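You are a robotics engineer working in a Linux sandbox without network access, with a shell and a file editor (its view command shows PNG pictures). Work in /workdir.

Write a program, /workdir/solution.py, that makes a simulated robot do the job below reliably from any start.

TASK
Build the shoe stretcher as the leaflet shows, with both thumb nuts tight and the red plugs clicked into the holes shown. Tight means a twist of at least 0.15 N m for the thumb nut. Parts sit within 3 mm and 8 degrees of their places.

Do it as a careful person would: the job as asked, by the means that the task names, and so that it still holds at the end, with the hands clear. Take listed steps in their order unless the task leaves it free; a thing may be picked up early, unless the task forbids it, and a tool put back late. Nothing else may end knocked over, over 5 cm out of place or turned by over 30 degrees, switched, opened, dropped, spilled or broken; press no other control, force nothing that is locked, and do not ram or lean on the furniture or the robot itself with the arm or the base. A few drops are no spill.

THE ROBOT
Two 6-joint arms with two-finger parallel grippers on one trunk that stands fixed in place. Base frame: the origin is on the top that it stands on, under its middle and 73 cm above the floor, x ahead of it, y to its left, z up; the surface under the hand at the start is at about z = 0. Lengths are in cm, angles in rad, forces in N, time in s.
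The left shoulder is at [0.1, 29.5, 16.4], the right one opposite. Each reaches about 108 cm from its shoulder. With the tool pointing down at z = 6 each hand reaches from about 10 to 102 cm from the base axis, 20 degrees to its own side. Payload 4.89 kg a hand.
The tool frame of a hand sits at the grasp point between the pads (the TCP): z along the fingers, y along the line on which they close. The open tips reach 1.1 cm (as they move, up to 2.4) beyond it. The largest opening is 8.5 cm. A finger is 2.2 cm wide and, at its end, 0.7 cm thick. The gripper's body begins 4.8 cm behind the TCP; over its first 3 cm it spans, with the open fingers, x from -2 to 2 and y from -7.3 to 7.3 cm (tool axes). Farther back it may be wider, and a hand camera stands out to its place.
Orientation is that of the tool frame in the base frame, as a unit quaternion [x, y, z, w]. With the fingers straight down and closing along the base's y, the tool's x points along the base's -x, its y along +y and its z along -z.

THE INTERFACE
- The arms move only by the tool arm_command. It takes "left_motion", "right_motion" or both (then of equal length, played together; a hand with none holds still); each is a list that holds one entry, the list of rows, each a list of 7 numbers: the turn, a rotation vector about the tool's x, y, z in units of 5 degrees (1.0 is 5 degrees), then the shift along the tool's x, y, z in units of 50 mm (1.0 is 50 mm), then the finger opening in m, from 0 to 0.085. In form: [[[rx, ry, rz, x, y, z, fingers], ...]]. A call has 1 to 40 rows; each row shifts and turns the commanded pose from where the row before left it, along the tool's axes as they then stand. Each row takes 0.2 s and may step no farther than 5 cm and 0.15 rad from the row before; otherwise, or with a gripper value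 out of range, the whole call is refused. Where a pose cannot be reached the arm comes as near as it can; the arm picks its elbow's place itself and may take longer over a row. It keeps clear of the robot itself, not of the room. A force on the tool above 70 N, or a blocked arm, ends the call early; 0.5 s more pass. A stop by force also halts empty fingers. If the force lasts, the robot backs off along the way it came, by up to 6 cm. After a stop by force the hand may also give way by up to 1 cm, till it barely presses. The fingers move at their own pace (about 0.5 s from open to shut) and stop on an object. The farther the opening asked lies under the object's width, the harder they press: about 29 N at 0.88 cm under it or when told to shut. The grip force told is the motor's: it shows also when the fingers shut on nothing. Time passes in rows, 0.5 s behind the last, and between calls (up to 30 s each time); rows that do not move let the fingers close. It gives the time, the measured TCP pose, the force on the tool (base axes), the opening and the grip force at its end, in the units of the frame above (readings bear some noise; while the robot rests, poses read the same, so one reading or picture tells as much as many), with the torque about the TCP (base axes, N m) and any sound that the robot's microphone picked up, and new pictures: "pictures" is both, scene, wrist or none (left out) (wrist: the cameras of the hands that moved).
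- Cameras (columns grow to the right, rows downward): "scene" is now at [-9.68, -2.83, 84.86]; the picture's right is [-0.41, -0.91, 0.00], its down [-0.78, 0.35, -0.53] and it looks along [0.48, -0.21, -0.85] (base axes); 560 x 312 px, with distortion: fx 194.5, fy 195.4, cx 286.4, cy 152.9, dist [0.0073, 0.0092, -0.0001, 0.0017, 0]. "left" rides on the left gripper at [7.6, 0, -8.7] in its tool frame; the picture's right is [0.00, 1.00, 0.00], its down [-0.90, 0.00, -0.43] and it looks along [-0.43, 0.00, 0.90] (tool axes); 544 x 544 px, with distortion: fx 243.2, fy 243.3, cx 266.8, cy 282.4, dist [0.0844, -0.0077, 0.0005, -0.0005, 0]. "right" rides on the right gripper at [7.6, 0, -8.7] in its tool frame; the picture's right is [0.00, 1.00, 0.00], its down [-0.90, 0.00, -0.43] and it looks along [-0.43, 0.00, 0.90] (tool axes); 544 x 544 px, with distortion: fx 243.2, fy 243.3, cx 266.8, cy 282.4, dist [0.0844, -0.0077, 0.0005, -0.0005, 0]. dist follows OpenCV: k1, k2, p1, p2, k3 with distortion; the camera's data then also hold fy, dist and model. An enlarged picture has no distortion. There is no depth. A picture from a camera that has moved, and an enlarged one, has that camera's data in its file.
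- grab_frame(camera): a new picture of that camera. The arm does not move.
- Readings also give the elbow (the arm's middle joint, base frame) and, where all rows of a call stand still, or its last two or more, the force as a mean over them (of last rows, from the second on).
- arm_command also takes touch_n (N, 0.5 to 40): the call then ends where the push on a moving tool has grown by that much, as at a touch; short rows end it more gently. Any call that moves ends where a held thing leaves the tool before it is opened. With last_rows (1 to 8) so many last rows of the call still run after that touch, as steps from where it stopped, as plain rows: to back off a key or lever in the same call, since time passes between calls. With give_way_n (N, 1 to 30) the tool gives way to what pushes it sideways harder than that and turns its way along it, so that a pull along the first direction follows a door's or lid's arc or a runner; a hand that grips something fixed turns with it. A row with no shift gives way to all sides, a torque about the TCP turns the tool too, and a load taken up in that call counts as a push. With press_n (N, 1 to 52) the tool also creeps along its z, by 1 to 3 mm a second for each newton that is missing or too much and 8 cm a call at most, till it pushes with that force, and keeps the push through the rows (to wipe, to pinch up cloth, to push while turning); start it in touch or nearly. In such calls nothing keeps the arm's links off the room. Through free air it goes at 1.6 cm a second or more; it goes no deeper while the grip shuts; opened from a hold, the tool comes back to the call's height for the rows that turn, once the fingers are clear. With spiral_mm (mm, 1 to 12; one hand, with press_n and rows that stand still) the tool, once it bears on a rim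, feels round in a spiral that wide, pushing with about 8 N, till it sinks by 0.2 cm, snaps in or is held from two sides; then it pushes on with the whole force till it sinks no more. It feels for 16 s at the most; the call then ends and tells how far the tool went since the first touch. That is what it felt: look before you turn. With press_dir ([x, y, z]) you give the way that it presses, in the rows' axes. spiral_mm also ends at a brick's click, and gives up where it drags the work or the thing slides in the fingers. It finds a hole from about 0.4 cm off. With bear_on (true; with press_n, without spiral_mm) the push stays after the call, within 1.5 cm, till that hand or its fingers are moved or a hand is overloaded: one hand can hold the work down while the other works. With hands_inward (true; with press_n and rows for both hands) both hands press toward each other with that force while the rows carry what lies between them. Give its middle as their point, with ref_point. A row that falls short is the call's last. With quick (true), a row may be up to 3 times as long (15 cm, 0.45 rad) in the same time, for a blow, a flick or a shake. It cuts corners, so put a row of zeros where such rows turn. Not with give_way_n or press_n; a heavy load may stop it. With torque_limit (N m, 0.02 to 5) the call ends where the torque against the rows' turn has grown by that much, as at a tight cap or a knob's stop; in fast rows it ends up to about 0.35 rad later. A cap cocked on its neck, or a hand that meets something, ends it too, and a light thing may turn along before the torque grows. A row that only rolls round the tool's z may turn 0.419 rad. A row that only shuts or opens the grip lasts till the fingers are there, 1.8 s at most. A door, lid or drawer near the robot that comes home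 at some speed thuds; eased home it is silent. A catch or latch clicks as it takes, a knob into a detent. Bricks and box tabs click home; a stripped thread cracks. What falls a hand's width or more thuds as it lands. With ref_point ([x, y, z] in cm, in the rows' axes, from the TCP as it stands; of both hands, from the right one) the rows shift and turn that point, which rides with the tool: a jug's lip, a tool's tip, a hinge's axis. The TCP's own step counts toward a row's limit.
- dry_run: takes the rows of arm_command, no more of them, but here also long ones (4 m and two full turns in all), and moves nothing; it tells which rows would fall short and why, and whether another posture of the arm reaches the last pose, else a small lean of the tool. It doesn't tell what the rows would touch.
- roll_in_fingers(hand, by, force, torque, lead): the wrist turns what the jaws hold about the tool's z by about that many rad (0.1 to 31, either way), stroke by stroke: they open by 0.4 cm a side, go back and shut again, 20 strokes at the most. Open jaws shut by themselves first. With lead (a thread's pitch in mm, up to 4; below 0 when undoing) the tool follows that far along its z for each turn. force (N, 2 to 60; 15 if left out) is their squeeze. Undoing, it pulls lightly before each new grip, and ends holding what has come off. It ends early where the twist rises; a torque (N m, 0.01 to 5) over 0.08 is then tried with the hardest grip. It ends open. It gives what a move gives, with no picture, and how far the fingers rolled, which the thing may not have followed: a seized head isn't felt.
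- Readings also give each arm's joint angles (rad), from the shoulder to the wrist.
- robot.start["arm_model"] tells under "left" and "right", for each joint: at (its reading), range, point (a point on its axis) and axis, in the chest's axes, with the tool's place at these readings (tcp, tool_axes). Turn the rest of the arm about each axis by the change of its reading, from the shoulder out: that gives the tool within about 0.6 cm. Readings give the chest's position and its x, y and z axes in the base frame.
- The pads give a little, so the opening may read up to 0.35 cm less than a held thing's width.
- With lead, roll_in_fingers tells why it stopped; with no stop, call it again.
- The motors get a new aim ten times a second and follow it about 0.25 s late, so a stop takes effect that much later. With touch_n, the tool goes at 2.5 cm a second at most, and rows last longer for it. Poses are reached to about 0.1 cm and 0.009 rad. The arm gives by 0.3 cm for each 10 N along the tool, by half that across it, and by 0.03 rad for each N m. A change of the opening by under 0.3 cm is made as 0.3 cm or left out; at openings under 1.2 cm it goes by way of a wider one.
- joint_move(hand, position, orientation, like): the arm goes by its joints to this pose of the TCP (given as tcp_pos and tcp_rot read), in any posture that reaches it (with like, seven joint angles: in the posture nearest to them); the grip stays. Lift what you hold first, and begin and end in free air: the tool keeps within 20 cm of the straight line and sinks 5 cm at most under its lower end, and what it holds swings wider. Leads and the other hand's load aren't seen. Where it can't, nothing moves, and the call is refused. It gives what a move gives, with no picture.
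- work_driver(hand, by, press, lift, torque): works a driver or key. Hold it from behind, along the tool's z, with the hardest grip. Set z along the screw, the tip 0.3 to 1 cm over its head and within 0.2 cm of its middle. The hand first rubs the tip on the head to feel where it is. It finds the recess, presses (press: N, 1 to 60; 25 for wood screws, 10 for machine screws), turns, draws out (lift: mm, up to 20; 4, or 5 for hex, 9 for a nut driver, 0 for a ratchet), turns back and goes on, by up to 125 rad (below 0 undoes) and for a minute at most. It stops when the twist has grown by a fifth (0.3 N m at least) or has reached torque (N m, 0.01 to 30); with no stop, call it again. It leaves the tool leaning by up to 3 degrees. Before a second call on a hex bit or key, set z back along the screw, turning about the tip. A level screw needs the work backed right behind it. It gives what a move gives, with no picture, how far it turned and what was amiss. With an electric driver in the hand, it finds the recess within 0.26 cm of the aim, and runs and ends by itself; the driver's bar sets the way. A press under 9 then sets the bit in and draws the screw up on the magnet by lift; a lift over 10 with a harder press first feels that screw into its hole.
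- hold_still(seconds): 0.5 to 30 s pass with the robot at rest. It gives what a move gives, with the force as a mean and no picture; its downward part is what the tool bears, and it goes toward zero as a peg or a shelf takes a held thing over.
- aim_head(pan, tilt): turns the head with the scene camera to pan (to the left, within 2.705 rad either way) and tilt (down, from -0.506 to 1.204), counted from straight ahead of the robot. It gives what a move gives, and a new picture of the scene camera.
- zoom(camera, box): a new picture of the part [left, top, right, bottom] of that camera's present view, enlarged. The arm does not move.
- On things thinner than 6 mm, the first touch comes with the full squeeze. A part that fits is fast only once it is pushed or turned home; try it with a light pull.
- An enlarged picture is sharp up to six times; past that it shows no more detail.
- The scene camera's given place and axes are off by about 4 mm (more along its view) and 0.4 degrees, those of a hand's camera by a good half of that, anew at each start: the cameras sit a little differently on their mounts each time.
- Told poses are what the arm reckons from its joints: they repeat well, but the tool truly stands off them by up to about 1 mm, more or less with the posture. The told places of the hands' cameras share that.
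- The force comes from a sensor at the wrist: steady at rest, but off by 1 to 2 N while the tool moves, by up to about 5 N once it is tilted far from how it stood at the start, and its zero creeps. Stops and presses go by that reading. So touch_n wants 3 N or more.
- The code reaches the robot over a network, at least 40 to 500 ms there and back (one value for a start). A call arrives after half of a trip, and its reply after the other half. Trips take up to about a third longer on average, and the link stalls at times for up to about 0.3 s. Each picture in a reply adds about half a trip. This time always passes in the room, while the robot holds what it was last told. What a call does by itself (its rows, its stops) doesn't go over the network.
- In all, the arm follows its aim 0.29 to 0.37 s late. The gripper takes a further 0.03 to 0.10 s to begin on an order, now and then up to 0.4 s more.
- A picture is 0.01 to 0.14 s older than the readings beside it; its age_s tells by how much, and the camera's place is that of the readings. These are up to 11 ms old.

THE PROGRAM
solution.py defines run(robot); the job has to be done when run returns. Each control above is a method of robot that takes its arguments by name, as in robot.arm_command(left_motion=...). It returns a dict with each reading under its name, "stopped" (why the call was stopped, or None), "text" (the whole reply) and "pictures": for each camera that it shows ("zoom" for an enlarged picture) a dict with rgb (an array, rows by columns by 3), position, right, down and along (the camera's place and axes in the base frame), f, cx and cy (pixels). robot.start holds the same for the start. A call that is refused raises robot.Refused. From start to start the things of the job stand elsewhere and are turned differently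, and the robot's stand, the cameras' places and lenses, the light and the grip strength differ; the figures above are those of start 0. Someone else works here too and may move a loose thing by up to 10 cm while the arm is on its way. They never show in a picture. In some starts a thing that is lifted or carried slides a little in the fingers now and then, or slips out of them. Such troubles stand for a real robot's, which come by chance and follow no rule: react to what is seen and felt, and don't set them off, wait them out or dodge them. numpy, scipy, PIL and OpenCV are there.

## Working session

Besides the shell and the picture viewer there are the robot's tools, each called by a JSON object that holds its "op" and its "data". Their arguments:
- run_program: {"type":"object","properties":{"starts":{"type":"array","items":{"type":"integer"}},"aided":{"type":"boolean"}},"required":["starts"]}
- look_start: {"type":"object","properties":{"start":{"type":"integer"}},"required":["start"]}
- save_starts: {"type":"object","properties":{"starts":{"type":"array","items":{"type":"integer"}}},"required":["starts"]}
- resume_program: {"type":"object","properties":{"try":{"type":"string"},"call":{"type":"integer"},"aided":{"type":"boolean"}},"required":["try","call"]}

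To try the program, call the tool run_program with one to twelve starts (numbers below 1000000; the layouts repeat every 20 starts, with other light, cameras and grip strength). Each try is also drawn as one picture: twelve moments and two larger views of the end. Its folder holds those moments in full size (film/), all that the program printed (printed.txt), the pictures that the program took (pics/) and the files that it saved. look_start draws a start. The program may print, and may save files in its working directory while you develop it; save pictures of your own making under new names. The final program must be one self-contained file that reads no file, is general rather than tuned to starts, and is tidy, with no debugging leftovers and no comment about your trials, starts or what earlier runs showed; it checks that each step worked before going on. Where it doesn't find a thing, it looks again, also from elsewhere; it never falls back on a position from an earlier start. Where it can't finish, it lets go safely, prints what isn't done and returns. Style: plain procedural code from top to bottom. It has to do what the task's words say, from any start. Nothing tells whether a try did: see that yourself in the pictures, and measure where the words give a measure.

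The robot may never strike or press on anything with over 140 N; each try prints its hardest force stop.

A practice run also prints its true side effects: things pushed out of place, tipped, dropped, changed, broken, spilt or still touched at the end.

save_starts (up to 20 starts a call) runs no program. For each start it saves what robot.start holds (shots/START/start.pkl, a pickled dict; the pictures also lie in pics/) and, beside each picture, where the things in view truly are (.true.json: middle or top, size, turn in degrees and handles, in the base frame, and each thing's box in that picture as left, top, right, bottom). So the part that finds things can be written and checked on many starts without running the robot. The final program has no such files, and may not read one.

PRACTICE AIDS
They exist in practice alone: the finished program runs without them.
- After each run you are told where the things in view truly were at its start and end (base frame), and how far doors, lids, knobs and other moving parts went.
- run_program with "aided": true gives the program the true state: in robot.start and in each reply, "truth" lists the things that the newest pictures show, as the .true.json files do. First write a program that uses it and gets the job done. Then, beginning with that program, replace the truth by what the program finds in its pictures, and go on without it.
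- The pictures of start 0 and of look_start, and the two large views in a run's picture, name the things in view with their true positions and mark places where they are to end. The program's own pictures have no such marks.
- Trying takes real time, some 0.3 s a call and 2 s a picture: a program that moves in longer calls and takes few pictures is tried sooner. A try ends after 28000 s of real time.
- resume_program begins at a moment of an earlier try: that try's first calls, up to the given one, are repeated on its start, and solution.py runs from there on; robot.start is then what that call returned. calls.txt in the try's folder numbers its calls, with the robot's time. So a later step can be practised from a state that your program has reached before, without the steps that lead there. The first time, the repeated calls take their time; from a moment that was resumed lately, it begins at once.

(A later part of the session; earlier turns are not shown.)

```bash
cd /workdir && cat src/50*.py src/60*.py
```

```text
# ---------------------------------------------------------------- searching pictures

CELL = 0.3


def grid(centre, cells):
    """Points on the table, so many cells to each side of a centre."""
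    xs, ys = (middle + CELL * np.arange(-count, count + 1) for middle, count in zip(centre, cells))
    return np.dstack(np.meshgrid(xs, ys, [0], indexing="ij"))


def laid_out(view, image, ground):
    """What a picture shows at the points of a grid."""
    return cv2.remap(image, project(view, ground).astype(np.float32), None, cv2.INTER_LINEAR, borderValue=0)


def expected_shades(view, known):
    """For each pixel, the shade of the known thing (model, pose) or gripper that shows there, else -1."""
    image, eye = np.full(view.light.shape, -1, np.int16), camera(view)
    solids = [(apply(pose, points), shade) for model, pose in [(view.gripper, view.tool), *known]
              for points, shade, _ in model.solids]
    for points, shade in sorted(solids, key=lambda solid: solid[0][:, 2].max()):
        points = cut(points, eye[:3, 2], eye[:3, 3] @ eye[:3, 2] + 1)
        if len(points):
            outline = cv2.convexHull(project(view, points).round().astype(np.int32))
            cv2.polylines(cv2.fillConvexPoly(image, outline, shade), [outline], True, shade, 3)
    return image


def largest_patch(views, shade, ground):
    """Those points of a grid that make up the largest patch of one shade."""
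    seen = np.max([laid_out(view, view.shades[shade] * (expected_shades(view, []) < 0), ground) for view in views], 0)
    mask = cv2.morphologyEx(np.uint8(seen > 0.6), cv2.MORPH_OPEN, np.ones((5, 5)))
    count, labels, sizes, _ = cv2.connectedComponentsWithStats(cv2.morphologyEx(mask, cv2.MORPH_CLOSE, np.ones((15, 15))))
    if count < 2 or sizes[1:, 4].max() * CELL ** 2 < 60:
        raise Trouble("the board or the leaflet is not in sight")
    return ground[(labels == 1 + sizes[1:, 4].argmax()) & (mask > 0)]


def find_board(views):
    """The board's pose (x away from the robot) and half its depth and width."""
    points = largest_patch(views, BLUE, grid([34, 0], [113, 220]) + UP * BOARD_TOP)
    centre, _, angle = cv2.minAreaRect(points[:, :2].astype(np.float32))
    pose = flat([*centre, 0], wrap(4 * np.radians(angle)) / 4)
    return pose, np.abs(apply(inv(pose), points)[:, :2]).max(0)


def find_leaflet(views):
    """The middle of the foot of the leaflet, which stands behind the board and faces the robot."""
    points = largest_patch(views, GREY, grid(apply(job.board, [job.board_size[0] + 5, 0, 0]), [15, 140]))
    front = np.percentile(points[:, 0], 4)
    foot = points[points[:, 0] < front + 2]
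    return frame([front, (foot[:, 1].min() + foot[:, 1].max()) / 2, 0])


def clues(view, known):
    """Maps of the shades and, last, of small dark spots, without what wide surfaces or the known things explain."""
    maps, expected = view.shades.copy(), expected_shades(view, known)
    span = int(1.3 * view.f / camera(view)[2, 3]) | 1
    for shade, size, share in [(WOOD, 7, 0.55), (GREY, 4, 0.9)]:
        expanse = cv2.morphologyEx(cv2.blur(maps[shade], (5, 5)), cv2.MORPH_OPEN, np.ones((size * span, size * span)))
        maps[shade] *= 1 - share * expanse
    for shade, image in enumerate(maps):
        image[expected == shade] *= 0.15
    spots = np.min([cv2.morphologyEx(view.light, cv2.MORPH_BLACKHAT, np.uint8(line)) for line in
                    (np.ones((1, span)), np.ones((span, 1)), np.eye(span), np.eye(span)[::-1])], axis=0)
    spots = cv2.dilate(np.clip(spots / 0.4, 0, 1), np.ones((3, 3)))
    return np.concatenate([maps, [spots]]) * (expected != ANY)


def guesses(views, known, model, groups, centre, cells, count):
    """Where around a centre a model covers most of its shades, and its holes dark spots: (cover, pose), best first.

    Each group lists poses to be shifted over the table, and gives count guesses at most.
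    """
    maps, rim = [clues(view, known) for view in views], int(model.radius / CELL) + 2
    ground, wider = grid(centre, cells), grid(centre, np.add(cells, rim))
    chosen, (rows, columns, _) = np.random.default_rng(0).permutation(len(model.skin))[:70], ground.shape

    @cache
    def layer(shade, height):
        return sum(laid_out(view, clue[shade], wider + UP * height) for view, clue in zip(views, maps)) / len(views)

    def peaks(pose):
        holes = [hole for hole, _, side in model.holes if side * pose[2, 2] > 0.6]
        points, middle = apply(pose, np.vstack([model.skin[chosen], *holes])), apply(pose, model.middle) * [1, 1, 0]
        weights = np.array([2 / len(chosen)] * len(chosen) + [1 / len(holes) for _ in holes])
        steps = ((points - middle) / CELL).round().astype(int) + rim
        cover = np.zeros((rows, columns), np.float32)
        for shade, height, weight, (row, column, _) in zip([*model.shade[chosen], *[-1] * len(holes)],
                                                           (points[:, 2] * 2).round() / 2, weights / weights.sum(), steps):
            cv2.scaleAdd(layer(shade, height)[row:row + rows, column:column + columns], weight, cover, cover)
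        top = (cover == cv2.dilate(cover, np.ones((7, 7)))) & (cover > 0.4)
        values, spots = cover[top], ground[top]
        return [(values[k], shifted(pose, spots[k] - middle)) for k in np.argsort(-values)[:count]]

    found = []
    for group in groups:
        kept = []
        for cover, pose in best_first(guess for pose in group for guess in peaks(pose)):
            gaps = (gap(pose @ frame(model.middle), taken @ frame(model.middle)) for _, taken in kept)
            if len(kept) < count and all(distance > 1.5 or angle > 0.4 for distance, angle in gaps):
                kept.append((cover, pose))
        found += kept
    return best_first(found)


def best_first(scored):
    return sorted(scored, key=lambda entry: -entry[0])


def shade_match(view, model, pose, blockers=()):
    """How well the picture shows a model's shades at that pose, and the share of it that is in sight."""
    points, eye = apply(pose, model.skin), apply(inv(pose), camera(view)[:3, 3])
    facing_us = np.flatnonzero((unit(eye - model.skin) * model.skin_normal).sum(1) > 0.3)
    facing_us = facing_us[~hidden(model.skin[facing_us], eye, model)]
    seen = facing_us[in_sight(view, points[facing_us], blockers)]
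    if len(seen) < 3:
        return 0.0, 0.0
    column, row = project(view, points[seen]).round().astype(int).T
    return view.shades[model.shade[seen], row, column].mean(), len(seen) / len(facing_us)


# ---------------------------------------------------------------- keeping track of the parts

def tipped(pitch, roll=0.0):
    return frame(rotation=turn([0, pitch, 0]) @ turn([roll, 0, 0]))


def tilts(pitches, rolls=(0,)):
    return [tipped(pitch, roll) for pitch, roll in product(pitches, rolls)]


def half_kind(side):
    return Record(width=3.9, contact=(4.9, side * 0.35, 1.9), depth=0.65, yaws=(0, np.pi), steepest=0.3,
                  symmetry=1, turns=48, level=BOARD_TOP, rests=tilts([0]),
                  tilts=tilts(np.linspace(-0.36, 0.36, 5), np.arange(-7, 9) * np.pi / 8),
                  lead_in=0.0, entry=STUD_TOP - SEAT, home=1.1, feel=False)


# Gripping: the width between the fingers, the spot that they grip, how far the tips reach past it, the tool's yaws
#   and how far it may lean on the part.
# Searching: how many turns about its axis leave the part the same, in how many steps of a turn it is searched for,
#   how high its lowest point lies at first, how it can rest on the board (best first), how it may lie after a fall.
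# Fitting: the height of the spot that enters first, the heights over the seat at which that spot meets its
#   counterpart and at which the part may be let go, and whether it may feel round for its hole.
KINDS = {
    "spindle": Record(width=0.72, contact=(-4.5, 0, 1.56), depth=0.96, yaws=(0, np.pi), steepest=0.55,
                      symmetry=1, turns=96, level=BOARD_TOP, rests=tilts([0]),
                      tilts=tilts([-0.1, 0, 0.1], np.arange(-5, 6) * np.pi / 8)),
    "left half": half_kind(1),
    "right half": half_kind(-1),
    "plate": Record(width=2.8, contact=(0, 0, 0.15), depth=0.5, yaws=(np.pi / 2,), steepest=0.3,
                    symmetry=2, turns=24, level=1.7, rests=tilts([0]),
                    tilts=tilts(np.arange(-3, 4) * 0.4, np.arange(5) * 0.3),
                    lead_in=0.0, entry=STUD_TOP - SEAT - HUMP, home=0.7, feel=True),
    "nut": Record(width=2.3, contact=(0, 0, 0.95), depth=0.4, yaws=(0,), steepest=0.3,
                  symmetry=12, turns=12, level=BOARD_TOP, rests=tilts([0, np.pi / 2]),
                  tilts=tilts(np.linspace(0, np.pi, 9)),
                  lead_in=0.0, entry=STUD_TOP - SEAT - HUMP - PLATE_THICK, home=0.78, feel=True),
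    "heel": Record(width=5.2, contact=(-0.2, 0, 2.4), depth=0.8, yaws=(0, np.pi), steepest=0.55,
                   symmetry=1, turns=12, level=BOARD_TOP, rests=tilts([0, np.pi / 2]),
                   tilts=tilts(np.arange(-4, 5) * np.pi / 8, np.arange(-7, 9) * np.pi / 8),
                   lead_in=2.2, entry=HEEL_PIN_TOP - SEAT, home=0.3, feel=True),
    "plug": Record(width=1.7, contact=(0, 0, 0.5), depth=0.28, yaws=(0,), steepest=0.55,
                   symmetry=12, turns=12, level=1.9, rests=tilts([0.98, np.pi / 2]),
                   tilts=tilts(np.linspace(0, np.pi, 9)),
                   lead_in=-PLUG_PIN, entry=PLUG_PIN, home=0.62, feel=True),
    "block": Record(symmetry=2, turns=48, level=BOARD_TOP)}
RESTING = [1, 1, 0.015, 0.015, 0.015, 0.2]
LYING = [1, 1, 0.2, 0.02, 0.02, 0.2]
ANYHOW = [1, 1, 0.6, 0.2, 0.2, 0.3]
IN_HAND = [0.15, 0.1, 0.7, 0.03, 0.06, 0.08]
HEIGHTS = range(7)
SURE = 0.42
LOOKOUTS = [(42, 27, 30, 0), (39, 16, 33, 0), (38, 40, 24, 0.6), (30, 14, 24, -0.8)]


def kind_of(name):
    return KINDS[name.rstrip(" 0123456789")]


def model_of(name):
    return job.stretcher if name == "spindle" else MODELS[name.rstrip(" 0123456789")]


def is_round(name):
    return kind_of(name).symmetry > 2


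def things(*left_out):
    """Models and poses of all that is known to stand about, the leaflet first."""
    parts = [(model_of(name), pose) for name, pose in job.poses.items() if name not in left_out]
    return [(LEAFLET, job.leaflet), *parts]


def add_to_stretcher(name, seat):
    """From now on the part is seen and avoided as one with the spindle."""
    whole, part = job.stretcher, model_of(name)
    job.stretcher = shape(whole.solids + [(apply(seat, points), *looks) for points, *looks in part.solids],
                          whole.holes + [(apply(seat, centre), *size) for centre, *size in part.holes])
    job.seats[name] = seat
    del job.poses[name]


def lose(name):
    """From now on the part has to be searched for, first near where it was."""
    job.last_seen[name] = middle_of(name, job.poses.pop(name))


def twins(name, pose):
    """The poses in which a part looks and fits the same."""
    count = kind_of(name).symmetry
    return [pose @ flat([0, 0, 0], 2 * np.pi * k / count) for k in range(count)]


def middle_of(name, pose):
    return apply(pose, model_of(name).middle)


def nearer_hand(point):
    return HANDS[int(point[1] < 0)]


def resting(name, pose, level=BOARD_TOP):
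    """A pose lowered or raised until the part's lowest point lies at that level."""
    return above(pose, level - apply(pose, model_of(name).corners)[:, 2].min())


def level_off(name, pose):
    """Takes the small errors out of the pose of a part that stands level, and turns a tipped round part to suit."""
    centre, axis = middle_of(name, pose), pose[:3, 2]
    if abs(axis[2]) > np.cos(0.2 if is_round(name) else 0.07):
        pose = frame(centre, turn(swing(axis, UP * np.sign(axis[2])))) @ frame(-centre) @ pose
    elif is_round(name):
        pose = pose @ flat([0, 0, 0], np.arctan2(pose[2, 1], pose[2, 0]))
    return resting(name, pose) if gap(pose, resting(name, pose))[0] < 0.25 else pose


def room(pose, opening, *left_out):
    """How far a gripper at that pose stays from the parts about."""
    parts = [apply(inv(pose) @ place, np.vstack([model.point, model.skin])) for model, place in things(*left_out)[1:]]
    points = np.vstack([UP * 20, *(points[norm(points, axis=1) < 18] for points in parts)])
    return min(-depth_in(planes, points).max() for planes in gripper_model(opening, True).planes)


def close_up(hand, name, pose, margin=1.0):
    return photograph(hand, around(apply(pose, model_of(name).corners), margin))


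def judge(views, name, pose, spread, reach=0.9, others=()):
    """Fits a part to pictures. Gives a score from 0 to 1 for how surely they show it, and its pose."""
    model, known = model_of(name), [*things(name), *others]
    pose, quality = fit(model, pose, views, spread, known, reach)
    match, seen = np.transpose([shade_match(view, model, pose, known) for view in views])
    sunk = min(0, floor_gap(apply(pose, model.corners), -0.3) + 0.15)
    return quality * np.sqrt(match @ seen / max(seen.sum(), len(views) / 2)) * np.exp(-(sunk / 0.35) ** 2), pose


def search(views, name, attitudes, levels, spread, near=None):
    """Where pictures may show a part, near a point or anywhere about the board: (score, pose), best first."""
    kind = kind_of(name)
    groups = [[resting(name, flat([0, 0, 0], 2 * np.pi * k / kind.turns) @ attitude, level) for level in levels
               for k in range(kind.turns // (kind.symmetry if abs(attitude[2, 2]) > 0.99 else 1))]
              for attitude in attitudes]
    centre, extent = (job.board[:3, 3], job.board_size + 15) if near is None else (near, [3.0, 3.0])
    found = guesses(views, things(name), model_of(name), groups, centre, np.divide(extent, CELL).astype(int), 6)
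    judged = [(cover, *judge(views, name, pose, spread)) for cover, pose in found[:60]]
    return best_first((score * np.sqrt(cover), pose) for cover, score, pose in judged)


def distinct(name, found, places):
    """Those of the found poses that are not yet among the places; each is added to them."""
    for score, pose in found:
        if score > 0.08 and all(norm(middle_of(name, pose) - place) > 2.5 for place in places):
            places.append(middle_of(name, pose))
            yield pose


def spot(views, name):
    """Searches the hands' present wide pictures for a part that stands as at first, and notes where it is."""
    upright = name, [np.eye(4)], [kind_of(name).level], LYING
    found, view = max(((search([view], *upright), view) for view in views),
                      key=lambda result: result[0][0][0] if result[0] else 0)
    for rough in islice(distinct(name, found, []), 3):
        for score, pose in search([close_up(view.hand, name, rough, 2.5)], *upright, middle_of(name, rough))[:1]:
            if score > SURE:
                job.poses[name] = resting(name, level_off(name, pose), kind_of(name).level)
                return


def lookout(hand, x, y, height, yaw):
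    return pointing_down([x, SIDE[hand] * y, height], SIDE[hand] * yaw, -0.3)


def survey(names):
    """Finds the board, the leaflet and as many of the parts as both hands see from over the board."""
    views, job.poses = [], {}
    for hand in HANDS:
        move(hand, *route(tool(hand), lookout(hand, *LOOKOUTS[0])))
    for hand in HANDS:
        travel(hand, lookout(hand, *LOOKOUTS[job.retries % 2]))
        views.append(photograph(hand))
    job.board, job.board_size = find_board(views)
    job.leaflet = find_leaflet(views)
    for name in names:
        spot(views, name)


def viewpoint(hand, point, turn_by, slant, pitch=0.0):
    """A tool pose that looks at a point from near."""
    pose = facing(hand, point, 21, easy_yaw(hand, point) + turn_by, slant, pitch)
    return at_height(pose, max(pose[2, 3], TRAVEL_HEIGHT))


def look_round(hand, name, pose, margin):
    """Brings a hand's camera to one clear view of a part after another, and gives the pictures."""
    point, sights = middle_of(name, pose), []
    park(other(hand))
    for slant, turn_by in product((0, 0.45, -0.3, 0.65), (0, 1.2, -1.2, 2.4, -2.4)):
        goal = viewpoint(hand, point, turn_by, slant)
        eye = (goal @ job.mount[hand])[:3, 3]
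        sight = unit(eye - point)
        if all(sight @ earlier < 0.93 for earlier in sights) and not any(
                hidden(apply(inv(place), [point + sight]), apply(inv(place), eye), model)[0]
                for model, place in things(name)) and can_reach(hand, goal):
            travel(hand, goal)
            sights.append(sight)
            yield close_up(hand, name, pose, margin)


def make_out(name, rough):
    """Looks from three sides at a place where a part may lie in any way. Gives the best score and pose."""
    hand = nearer_hand(point := middle_of(name, rough))
    views = list(islice(chain(look_round(hand, name, rough, 2.5), look_round(other(hand), name, rough, 2.5)), 3))
    found = search(views, name, kind_of(name).tilts, HEIGHTS, ANYHOW, point) if len(views) > 1 else []
    return found[0] if found else (0.0, None)


def take_stock(view):
    """Checks the known things against a wide picture, and searches it for those that are no longer in their places."""
    for name, pose in list(job.poses.items()):
        match, seen = shade_match(view, model_of(name), pose, things(name))
        if name == "spindle" and seen > 0.3:
            score, pose = judge([close_up(view.hand, name, pose)], name, pose, RESTING)
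            if score > SURE:
                job.poses[name] = level_off(name, pose)
            else:
                spot([view], name)
        elif seen > 0.7 and match < 0.35:
            lose(name)
            spot([view], name)


def find(name):
    """Looks for a part until it is found: from over where it was last, then from other places."""
    places, tried = [(hand, lookout(hand, *numbers)) for numbers in LOOKOUTS for hand in HANDS], []
    if (last := job.last_seen.get(name)) is not None:
        places.sort(key=lambda place: norm(place[1][:2, 3] - last[:2]))
        places.insert(0, (nearer_hand(last), pointing_down([np.clip(last[0] + 10, 34, 44), last[1], 22], 0, -0.3)))
    best = 0.3, None
    for hand, place in places:
        views = []
        park(other(hand))
        for pose in (shifted(place, [0, aside, 0]) for aside in (6, -6)):
            if can_reach(hand, pose):
                travel(hand, pose)
                views.append(photograph(hand))
                take_stock(views[-1])
        found = search(views, name, [np.eye(4), *kind_of(name).rests], HEIGHTS, ANYHOW) if views else []
        for rough in islice(distinct(name, found, tried), 2):
            best = best_first([best, make_out(name, rough)])[0]
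            if best[0] > SURE:
                break
        if best[0] > SURE:
            break
    if best[1] is None:
        raise Trouble(f"the {name} is nowhere to be seen")
    job.poses[name] = level_off(name, best[1])


def pose_of(name):
    if name not in job.poses:
        find(name)
    return job.poses[name]


def inspect(hand, name):
    """Measures a part from above, searching for it anew where it has moved. Gives the picture."""
    for _ in range(3):
        view = next(look_round(hand, name, pose_of(name), 2.0), None)
        if view is None:
            raise Unreachable(f"the {hand} hand cannot look at the {name}")
        score, pose = judge([view], name, job.poses[name], RESTING)
        if score > 0.36:
            job.poses[name] = level_off(name, pose)
            return view
        lose(name)
    raise Trouble(f"the {name} cannot be made out")


def tune_camera(hand):
    """Looks at the spindle from several sides to learn how the camera sits on the hand."""
    survey(["spindle"])
    if "spindle" not in job.poses:
        raise Trouble("the spindle is not in sight")
    pose, views = job.poses["spindle"], []
    park(other(hand))
    for angles in [(0.3, 0.1, 0), (0.9, 0.1, -0.4), (1.8, 0.2, 0), (0, 0.5, 0.35), (-0.9, 0.1, -0.4), (-1.8, 0.2, 0),
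                   (-2.5, 0.2, 0), (2.5, 0.2, 0), (0, -0.2, -0.4), (1.2, 0.5, 0.3), (-1.2, 0.5, 0.3)]:
        goal = viewpoint(hand, apply(pose, [0, 0, 3]), *angles)
        if len(views) < 6 and room(goal, job.opening[hand]) > 1 and can_reach(hand, goal):
            travel(hand, goal)
            views.append(close_up(hand, "spindle", pose, 1.4))
    for reach in (1.1, 0.2):
        fits = [fit(job.stretcher, pose, [view], [1, 1, 0.4, 0.02, 0.02, 0.05], reach=reach) for view in views]
        sightings = [(view, seen) for view, (seen, quality) in zip(views, fits) if quality > 0.5]
        if len(sightings) < 4:
            raise Trouble("the spindle was seen from too few sides")
        pose, misfit = calibrate(hand, sightings)
    if misfit > 4 + job.retries:
        job.camera_error[hand] = np.eye(4)
        raise Trouble("the views of the spindle do not agree")


def plug_marks(view):
    """The holes (side, number) that the leaflet's view from above marks red, if the picture shows that view."""
    sheet = np.dstack(np.meshgrid(np.arange(0, 16, 0.04), np.arange(-27, -3, 0.04), [0], indexing="ij"))
    pixels = project(view, apply(job.leaflet @ tipped(-np.pi / 3), sheet))
    ink = cv2.morphologyEx(sample(view.light, pixels), cv2.MORPH_BLACKHAT, np.ones((81, 81))) > 0.3
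    wood, brass, red = (sample(view.shades[shade], pixels) for shade in (WOOD, BRASS, RED))
    holes = {(side, number): (x, side * (STUD_Y + y)) for side in (1, -1) for number, (x, y) in enumerate(PLUG_HOLES)}
    count, labels = cv2.connectedComponents(np.uint8(ink | (wood + brass + red > 0.5)))
    for label in range(1, count):
        points, marked = sheet[labels == label][:, :2], (labels == label) & (red > 0.5)
        if marked.sum() < 60 or not 6 < np.ptp(points[:, 1]) < 11:
            continue
        forward = np.linalg.svd(points - points.mean(0), full_matrices=False)[2][0]
        forward *= np.sign((sheet[marked][:, :2].mean(0) - points.mean(0)) @ forward)
        axes = np.array([forward, [-forward[1], forward[0]]]).T
        low, high = (points @ axes).min(0), (points @ axes).max(0)
        _, _, sizes, centres = cv2.connectedComponentsWithStats(np.uint8(marked))
        dots = sample(np.float32(sheet[..., :2]), centres[1:][sizes[1:, 4] > 20]) @ axes
        dots = (dots - [high[0], (low[1] + high[1]) / 2]) * (TOE_X - BUTT_X) / (high[0] - low[0]) + [TOE_X, 0]
        marks = [hole for hole, place in holes.items() if norm(dots - place, axis=1).min() < 1.0]
        if len(marks) == len(dots) == 3:
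            return sorted(marks, key=lambda hole: hole[1])
    return []


def read_leaflet():
    """Reads from the leaflet which holes take the three plugs."""
    target = apply(job.leaflet, DRAWING + [0, (0, -3, 3)[job.retries % 3], 0])
    for hand, distance, slant in [("right", 26, 0.96), ("right", 30, 0.8), ("left", 28, 0.9)]:
        park(other(hand))
        pose = facing(hand, target, distance, 0, slant, 0.7)
        if can_reach(hand, pose):
            travel(hand, pose)
            for margin in (8, 12):
                if marks := plug_marks(photograph(hand, around(target, margin))):
                    return marks
    raise Trouble("the leaflet cannot be read")
```

```bash
cd /workdir && cat src/70*.py src/80*.py
```

```text
# ---------------------------------------------------------------- taking and placing

def grip_on(name, yaw, pitch=0.0):
    """A tool pose on a part, and how far the fingertips reach past the spot that they grip."""
    kind = kind_of(name)
    depth = kind.depth + 0.35 * abs(np.sin(pitch))
    return pointing_down(kind.contact, yaw, pitch) @ frame(UP * (depth - tip_reach(kind.width))), depth


def strain(hand, pose):
    """How awkward a tool pose is for an arm."""
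    lean, yaw = lean_and_yaw(hand, pose)
    return (yaw / np.pi) ** 2 + norm(lean) ** 2


def grips(hand, name, pose, steepest):
    """The ways to hold a part as it lies: cost, the part's pose as it is then counted, tool pose on it, opening."""
    kind = kind_of(name)
    pitches = [pitch for pitch in np.arange(-8, 9) * 0.26 if abs(pitch) <= steepest]
    for twin, yaw, pitch in product(twins(name, pose), kind.yaws, pitches):
        grip, depth = grip_on(name, yaw, pitch)
        taking = twin @ grip
        rise = max(0, 0.05 - min(floor_gap(arm_outline(hand, taking, kind.width + spare)) for spare in (0, 1.8)))
        if rise < 1 and depth + rise * taking[2, 2] > 0.06:
            taking = above(taking, rise)
            cost, spare = min((1.8 - spare + 3 * max(0, 0.7 - room(taking, kind.width + spare, name)), spare)
                              for spare in (1.8, 1.1, 0.5))
            cost += 0.6 * kind.yaws.index(yaw) + 4 * abs(pitch) + 4 * abs(taking[2, 1]) + strain(hand, taking)
            yield cost, twin, inv(twin) @ taking, kind.width + spare


def choose_grip(hand, name, pose, goals, steepest):
    """The best way to hold a part that also brings it to one of the goals, or None."""
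    for _, twin, grip, opening in sorted(grips(hand, name, pose, steepest), key=lambda option: option[0])[:30]:
        ends = [goal for goal in goals if keeps_clear(hand, above(goal @ grip, 0.8))]
        if ends and can_reach(hand, twin @ grip):
            for goal in sorted(ends, key=lambda goal: strain(hand, goal @ grip))[:3]:
                if can_reach(hand, twin @ grip, above(goal @ grip, 0.8)):
                    return Record(pose=twin, grip=grip, opening=opening, goal=goal)
    return None


def check_loads():
    """Checks that the held parts are still between the fingers; if not, notes where they fell."""
    for hand, load in job.load.items():
        slipped = f"({hand} hand): the held thing left" in (job.reading["stopped"] or "")
        if load and (slipped or width(hand) < kind_of(load.name).width - 0.5):
            job.poses[load.name], job.load[hand] = on_board(load.name, tool(hand) @ load.pose), None
            raise Trouble(f"the {load.name} is not in the fingers")


def look_in_hand(hand):
    """Measures how the held part sits in the fingers; it may have slid or pivoted there."""
    load = job.load[hand]
    view = close_up(hand, load.name, tool(hand) @ load.pose, 0.8)
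    pivot, best = view.tool @ frame([0, 0, 1.8]), (None, 0.0)
    for pitch in (0, 0.08, -0.08, 0.16, -0.16, 0.25, -0.25, 0.35, -0.35):
        start = pivot @ tipped(pitch) @ inv(pivot) @ view.tool @ load.pose
        best = max(best, fit(model_of(load.name), start, [view], IN_HAND, pivot=pivot), key=lambda result: result[1])
        if best[1] > 0.65:
            break
    if best[1] < 0.35:
        raise Trouble(f"the {load.name} sits badly in the fingers")
    load.pose = inv(view.tool) @ best[0]


def take(hand, name, goals, steepest):
    """Grips a part so that it can be brought to one of the goals, and lifts it. Gives that goal."""
    kind, model = kind_of(name), model_of(name)
    first = inspect(hand, name)
    plan = choose_grip(hand, name, job.poses[name], goals, steepest)
    if not plan:
        raise Unreachable(f"the {hand} hand has no grip on the {name}")
    job.opening[hand] = plan.opening
    tips = apply(plan.pose @ plan.grip, np.vstack(gripper_model(kind.width).pieces))[:, 2].min()
    over = min(apply(plan.pose, model.corners)[:, 2].max() - tips + 0.7, 3.5)
    lower(hand, above(plan.pose @ plan.grip, over))
    second = close_up(hand, name, plan.pose, 1.5)
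    pose, quality = fit(model, plan.pose, [first, second], ANYHOW, things(name), 0.9)
    if min(quality, fit(model, pose, [second], LYING, things(name), 0.15)[1]) < 0.4:
        raise Trouble(f"the {name} has moved")
    job.poses[name] = pose = level_off(name, pose)
    taking = pose @ plan.grip
    taking = above(taking, max(0, 0.03 - floor_gap(arm_outline(hand, taking, kind.width))))
    settle(hand, above(taking, over))
    if slide(hand, UP * (taking[2, 3] - tool(hand)[2, 3]), 0.5, touch_n=6) and gap(tool(hand), taking)[0] > 0.3:
        raise Trouble(f"the fingers met something at the {name}")
    held = inv(tool(hand)) @ pose
    held[1, 3] -= apply(held, kind.contact)[1]
    job.load[hand] = Record(name=name, pose=held, origin=job.poses.pop(name))
    set_fingers(hand, kind.width - 1.2)
    slide(hand, UP * 1.5, 0.4)
    lift(hand)
    look_in_hand(hand)
    return plan.goal


def carry(hand, pose):
    """Brings the held part to a pose in free air."""
    travel(hand, pose @ inv(job.load[hand].pose))


def let_go(hand, spare):
    load, job.load[hand] = job.load[hand], None
    job.poses[load.name] = tool(hand) @ load.pose
    set_fingers(hand, width(hand) + spare)
    lift(hand)


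def set_down(hand, pose):
    """Lowers the held part until it rests, and lets go."""
    carry(hand, above(pose, 1.8))
    slide(hand, -UP * 2.2, 0.25, touch_n=4)
    let_go(hand, 1.2)


def free_places(name):
    """Poses in which a part could rest on the board, the roomiest first."""
    kind, model = kind_of(name), model_of(name)
    others = np.vstack([apply(pose, other_model.skin) for other_model, pose in things(name)[1:]])[:, :2]
    spots = [apply(job.board, [x, y, 0]) for x in (-7, -2, 3) for y in range(-26, 27, 4)]
    spots.sort(key=lambda spot: 0.05 * norm(spot - [32, 0, 0]) - min(norm(others - spot[:2], axis=1).min(), 12))
    rests = [np.eye(4)] * (BOARD_TOP in kind.levels) + kind.tumbles[:1]
    for spot, rest, yaw in product(spots[:6], rests, np.arange(8) * np.pi / 4):
        pose = on_board(name, flat(spot, yaw) @ rest @ frame(-model.middle))
        if norm(apply(pose, model.corners)[:, None, :2] - others, axis=2).min() > 2:
            yield pose


def lay_out(hand, name, goals):
    """Moves a part that cannot be brought to a goal as it lies to a place from which it can."""
    park(other(hand))
    handy = (pose for pose in free_places(name) if choose_grip(hand, name, pose, goals, kind_of(name).steepest))
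    set_down(hand, take(hand, name, list(islice(handy, 10)), np.pi))


def pick_up(name, goals):
    """Takes a part with whichever hand can bring it to one of the goals. Gives the hand."""
    for laid_out in (False, True):
        if name not in job.poses:
            find(name)
        hands = [nearer := nearer_hand(middle_of(name, job.poses[name])), other(nearer)]
        for hand in hands:
            with suppress(Unreachable):
                take(hand, name, goals, kind_of(name).steepest)
                return hand
        for hand in hands * (not laid_out):
            with suppress(Unreachable):
                lay_out(hand, name, goals)
                break
    raise Trouble(f"neither hand can take the {name}")


def spindle_place():
    """Where on the board the stretcher has room to be built, toe to the right; it stays where that will do."""
    loose = np.vstack([apply(pose, model.skin) for model, pose in things("spindle")[1:]])
    footprint = np.vstack([box((-18.3, -3), (-1.6, 1.6), [0]), box((-2, 13.5), (-4.4, 4.4), [0])])

    def cost(pose):
        x, y, _ = apply(inv(pose), loose).T
        space = min(np.hypot(np.maximum(abs(x - middle) - length, 0), np.maximum(abs(y) - wide, 0)).min()
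                    for middle, length, wide in [(5.5, 8, 4.4), (5, 2, 6.5), (-9.2, 2.5, 4.5), (-16, 2.3, 3.5)])
        overhang = (np.abs(apply(inv(job.board) @ pose, footprint)[:, :2]) - job.board_size).max()
        askew = wrap(yaw_of(pose) - yaw_of(job.board) + np.pi / 2)
        return (2 * max(0, 1.8 - space) ** 2 + 5 * max(0, overhang + 1) + 4 * askew ** 2
                + 0.01 * (pose[0, 3] - 30) ** 2 + 0.003 * (pose[1, 3] + 4) ** 2)

    places = [job.board @ flat([x, y, BOARD_TOP], askew - np.pi / 2)
              for x in np.arange(-10, 8, 1.0) for y in np.arange(-16, 17, 1.5) for askew in np.arange(-3, 4) * 0.12]
    best = min(places, key=cost)
    return None if cost(job.poses["spindle"]) < cost(best) + 1.5 else best


def locate(hand, point, others=()):
    """Measures the stretcher around a point of it. Gives the picture, or None if it does not show the stretcher."""
    view = photograph(hand, around(apply(job.poses["spindle"], point), 6.5))
    pose, quality = fit(job.stretcher, job.poses["spindle"], [view], LYING, things("spindle") + list(others), 0.8)
    if quality < 0.4:
        return None
    job.poses["spindle"] = pose
    return view


def sight_seat(hand, seat, carrier):
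    """Looks past the held part at its seat. Gives the seat's pose as the part that bears it tells it."""
    load = job.load[hand]
    for _ in range(2):
        target = job.poses["spindle"] @ seat
        hover = at_height(target @ inv(load.pose), TRAVEL_HEIGHT)
        views = [shifted(hover, (target[:3, 3] - apply(hover, [ahead, aside, 0])) * [1, 1, 0])
                 for ahead in (6, 2) for aside in (5.5, -5.5)]
        travel(hand, next((pose for pose in views if can_reach(hand, pose)), hover))
        blockers = [(model_of(load.name), tool(hand) @ load.pose)]
        if view := locate(hand, seat[:3, 3], blockers):
            spindle, base = job.poses["spindle"], job.seats.get(carrier, np.eye(4))
            blockers += [(model_of(name), spindle @ pose) for name, pose in job.seats.items() if name != carrier]
            pose, _ = fit(MODELS[carrier], spindle @ base, [view], [0.1, 0.1, 0.05, 0.005, 0.005, 0.015],
                          blockers + things("spindle"), 0.12)
            return level_off(carrier, pose) @ inv(base) @ seat
        inspect(other(hand), "spindle")
        park(other(hand))
    raise Trouble("the stretcher cannot be made out")


def align(hand, point, target):
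    """Creeps until a point of the held part is straight over the target."""
    for _ in range(8):
        error = (target - apply(tool(hand) @ job.load[hand].pose, point)) * [1, 1, 0]
        if norm(error) < 0.04:
            return
        creep(hand, error * 0.6)


def put_on(hand, seat, carrier):
    """Brings the held part over its seat (a pose on the spindle) and lowers it on, as far as it goes freely."""
    load = job.load[hand]
    kind = kind_of(load.name)

    def awkward(twin):
        pose = job.poses["spindle"] @ twin @ inv(load.pose)
        return strain(hand, pose) + 3 * max(0, 0.7 - room(above(pose, 0.5), kind.width + 0.8))

    for miss in [(0, 0), (0, 0), (0.15, 0), (-0.15, 0), (0, 0.15), (0, -0.15)]:
        chosen = next((twin for twin in sorted(twins(load.name, seat), key=awkward)
                       if can_reach(hand, above(job.poses["spindle"] @ twin @ inv(load.pose), 0.8))), None)
        if chosen is None:
            raise Trouble(f"the {hand} hand cannot reach the seat of the {load.name}")
        target = sight_seat(hand, chosen, carrier)
        carry(hand, above(target, kind.entry + 1.5))
        look_in_hand(hand)
        hover = above(target, kind.entry + 0.3 + 0.9 * norm(tool(hand)[:2, 2]))
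        for _ in range(3):
            settle(hand, hover @ inv(load.pose))
            look_in_hand(hand)
            if gap(tool(hand) @ load.pose, hover)[1] < (0.06 if kind.symmetry > 2 else 0.014):
                break
        align(hand, UP * kind.lead_in, target[:3, 3] + [*miss, 0])
        sink(hand, (tool(hand) @ load.pose)[2, 3] - target[2, 3] + 0.2)
        height = (tool(hand) @ load.pose)[2, 3] - target[2, 3]
        if height < kind.home:
            return
        slide(hand, UP * (kind.entry + 0.6 - height), 0.4)
    raise Trouble(f"the {load.name} does not go on")


def check_seat(hand, name, seat, play=0.0):
    """Looks whether a part sits on its seat, or at most play above it. Gives how high above it the part is."""
    model = model_of(name)
    for look_again in (True, False):
        job.poses[name] = above(job.poses["spindle"] @ seat, play / 2)
        if view := locate(hand, apply(seat, model.middle)):
            expected = job.poses["spindle"] @ seat
            job.poses[name], quality = fit(model, above(expected, play / 2), [view],
                                           [0.1, 0.1, 0.4, 0.04, 0.04, 0.05], things(name))
            offset = middle_of(name, job.poses[name]) - middle_of(name, expected)
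            rise = np.clip(offset[2], 0, play)
            if quality > 0.4 and norm(offset - UP * rise) < 0.28 and gap(job.poses[name], expected)[1] < 0.1:
                return rise
        if look_again:
            inspect(hand, "spindle")
    job.started.discard(name)
    raise Trouble(f"the {name} does not sit in its place")


def press(hand, forces):
    """Presses straight down with one force after the other, until a click is heard. Gives whether it was."""
    for force in forces:
        command(hand, still_rows(hand, 5), press_n=force, press_dir=[float(v) for v in -tool(hand)[2, :3]])
        if "snap" in job.reading["text"]:
            return True
    return False


def press_on(hand, point, forces):
    """Presses on a point of the stretcher with shut fingers. Gives how far above it they stayed, and the click."""
    job.opening[hand] = 0.0
    poses = [job.poses["spindle"] @ pointing_down(point + UP * tip_reach(0), yaw) for yaw in np.arange(4) * np.pi / 2]
    pose = min(poses, key=lambda pose: strain(hand, pose) + 3 * max(0, 0.7 - room(above(pose, 0.8), 0.0)))
    lower(hand, above(pose, 1.5))
    slide(hand, -UP * 2, 0.15, touch_n=4)
    clicked = press(hand, forces)
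    height = tool(hand)[2, 3] - pose[2, 3]
    slide(hand, UP, 0.3)
    job.opening[hand] = 6.0
    lift(hand)
    return height, clicked

# ---------------------------------------------------------------- the steps of the leaflet

def lay_spindle():
    place = spindle_place()
    if place is not None:
        hand = pick_up("spindle", [place])
        held = tool(hand) @ job.load[hand].pose
        carry(hand, shifted(held, (middle_of("spindle", place) - middle_of("spindle", held)) * [1, 1, 0]))
        set_down(hand, place)
        inspect(hand, "spindle")
        if gap(job.poses["spindle"], place)[0] > 2:
            raise Trouble("the spindle is not where it was to be laid")


def bring(name, seat, carrier="spindle"):
    """Fetches a part and lowers it onto its seat. Gives the hand, which still holds it."""
    hand = pick_up(name, twins(name, job.poses["spindle"] @ seat))
    put_on(hand, seat, carrier)
    return hand


def fit_half(name, side):
    """The toe is turned out by a hair on the way down, so that it clears the brass wedge."""
    seat = frame([0, side * STUD_Y, SEAT])
    hand = bring(name, seat @ flat([0, 0, 0], side * 0.009))
    let_go(hand, 0.35)
    height, _ = press_on(hand, apply(seat, [5.6, side * 0.2, TOE_TOP]), [12])
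    if height > 0.2:
        raise Trouble(f"the {name} does not go down onto its front pin")
    check_seat(hand, name, seat)
    add_to_stretcher(name, seat)


def fit_plate():
    seat = frame([0, 0, SEAT + HUMP])
    hand = bring("plate", seat)
    let_go(hand, 0.8)
    check_seat(hand, "plate", seat)
    add_to_stretcher("plate", seat)


def hold_knob():
    """The left hand grips the spindle's knob, leaning away from the studs."""
    inspect("left", "spindle")
    poses = [job.poses["spindle"] @ pointing_down(KNOB, yaw, pitch) @ frame([0, 0, 0.6 - tip_reach(3)])
             for yaw, pitch in [(0, 0.4), (np.pi, -0.5), (0, 0.25), (np.pi, -0.3), (np.pi, 0)]]
    grip = next((pose for pose in poses if room(pose, 4.4, "spindle") > 0.2 and can_reach("left", pose)), None)
    if grip is None:
        raise Trouble("the knob cannot be held")
    job.opening["left"] = 4.4
    lower("left", above(grip, 3))
    settle("left", above(grip, 3))
    if slide("left", -UP * 3, 0.5, touch_n=6):
        raise Trouble("the fingers met something at the knob")
    set_fingers("left", 2.2)
    if not 2.5 < width("left") < 3.4:
        raise Trouble("the knob is not in the fingers")


def run_down():
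    """The right hand rolls the nut between its fingers until that stops turning."""
    for _ in range(6):
        job.reading = job.robot.roll_in_fingers(hand="right", by=31, force=15, torque=0.25, lead=1.0)
        if "twist" in (job.reading["stopped"] or ""):
            return
    raise Trouble("the nut does not come to a stop")


def twist_tight():
    """The right hand twists the nut on in small steps until its wrist feels well over the twist that is asked."""
    set_fingers("right", 1.1)
    for _ in range(12):
        command("right", rows_along("right", [np.eye(4), flat([0, 0, 0], 0.035)]) + still_rows("right", 3))
        if job.reading["right_wrist_torque"][2] > 0.23:
            return
    raise Trouble("the nut does not get tight")


def fit_nut(name, side):
    """Starts a nut on its stud; the right hand tightens it while the left one holds the knob."""
    seat, thread = frame([0, side * STUD_Y, SEAT + HUMP + PLATE_THICK]), 0.8
    if name not in job.started:
        hand = bring(name, seat)
        let_go(hand, 0.9)
        check_seat(hand, name, seat, thread)
        job.started.add(name)
    hold_knob()
    grip, _ = grip_on(name, 0)
    poses = [twin @ grip for twin in twins(name, job.poses["spindle"] @ seat)]
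    seated = min(poses, key=lambda pose: strain("right", pose) + 3 * max(0, 0.7 - room(pose, 3.3, name)))
    job.opening["right"] = 3.3
    travel("right", at_height(seated, TRAVEL_HEIGHT))
    check_seat("right", name, seat, thread)
    pose = shifted(seated, job.poses[name][:3, 3] - (seated @ inv(grip))[:3, 3])
    settle("right", above(pose, 1.5))
    if slide("right", -UP * 1.5, 0.5, touch_n=6):
        raise Trouble(f"the fingers met something at {name}")
    run_down()
    slide("right", UP * ((job.poses["spindle"] @ seat @ grip)[2, 3] - tool("right")[2, 3]), 0.3, touch_n=6)
    twist_tight()
    for hand, opening in [("right", 3.3), ("left", 4.4)]:
        set_fingers(hand, opening)
        lift(hand)
    if check_seat("right", name, seat, thread) > 0.28:
        raise Trouble(f"{name} is not down on the plate")
    add_to_stretcher(name, seat)


def fit_heel():
    seat = frame([HEEL_PIN_X, 0, SEAT])
    hand = bring("heel", seat)
    press(hand, [10])
    let_go(hand, 1.2)
    check_seat(hand, "heel", seat)
    add_to_stretcher("heel", seat)


def fit_plug(name, side, number):
    """A plug is pushed home in the grip; where the hand leans or that fails, with the fingertips."""
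    x, y = PLUG_HOLES[number]
    seat, forces = frame([x, side * (STUD_Y + y), SEAT + TOE_TOP]), (10, 20, 30, 40, 50)
    hand = bring(name, seat, "left half" if side > 0 else "right half")
    clicked = tool(hand)[2, 2] < -0.98 and press(hand, forces)
    slide(hand, UP * 0.1, 0.1)
    let_go(hand, 0.9)
    if not clicked:
        check_seat(hand, name, seat, 0.6)
        if not press_on(hand, apply(seat, [0, 0, 1.34]), forces)[1]:
            raise Trouble(f"{name} does not click in")
    check_seat(hand, name, seat)
    add_to_stretcher(name, seat)


def clear_hands():
    """Puts back what the hands hold, lets go and lifts them clear."""
    for hand in HANDS:
        with suppress(Trouble, job.robot.Refused):
            if job.load[hand]:
                lift(hand)
                set_down(hand, job.load[hand].origin)
        with suppress(Trouble, job.robot.Refused):
            if job.load[hand]:
                sink(hand, tool(hand)[2, 3])
                let_go(hand, 1.2)
        if job.reading[hand + "_grasp_force"] > 5:
            set_fingers(hand, width(hand) + 0.9)
        lift(hand)


def attempt(step, *details):
    """Does a step, starting it afresh after a trouble."""
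    for tries_left in range(5, -1, -1):
        try:
            return step(*details)
        except (Trouble, job.robot.Refused) as trouble:
            print(f"{step.__name__}: {trouble}")
            clear_hands()
            if not tries_left:
                raise Trouble(trouble)


def begin(robot):
    job.robot, job.reading = robot, robot.start
    job.opening, job.load = dict.fromkeys(HANDS, 8.5), dict.fromkeys(HANDS)
    job.camera_error = dict.fromkeys(HANDS, np.eye(4))
    job.mount = {hand: inv(tool(hand)) @ told_camera(robot.start["pictures"][hand]) for hand in HANDS}
    job.arm_base = {hand: np.array(robot.start["arm_model"][hand]["point"][0][:2]) for hand in HANDS}
    job.cast, job.poses, job.seats, job.started, job.stretcher = {}, {}, {}, set(), MODELS["spindle"]
    for hand in HANDS:
        move(hand, at_height(tool(hand), 38), pointing_down([42, SIDE[hand] * 27, 38]))


def run(robot):
    begin(robot)
    parts = ["spindle", "left half", "right half", "plate", "nut 1", "nut 2", "heel", "plug 1", "plug 2", "plug 3"]
    try:
        attempt(survey, parts[7:] + ["block"] + parts[:3] + ["heel"] + parts[3:6])
        marks = attempt(read_leaflet)
        for hand in ("right", "left"):
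            attempt(tune_camera, hand)
        attempt(lay_spindle)
        attempt(fit_half, "left half", 1)
        attempt(fit_half, "right half", -1)
        attempt(fit_plate)
        attempt(fit_nut, "nut 1", 1)
        attempt(fit_nut, "nut 2", -1)
        attempt(fit_heel)
        for number, mark in enumerate(marks, 1):
            attempt(fit_plug, f"plug {number}", *mark)
        print("The stretcher is built.")
    except Trouble as trouble:
        print(f"Stopped, as {trouble}. Not fitted: {', '.join(name for name in parts[1:] if name not in job.seats)}.")
    for hand in HANDS:
        move(hand, *route(tool(hand), rest_pose(hand)))
```

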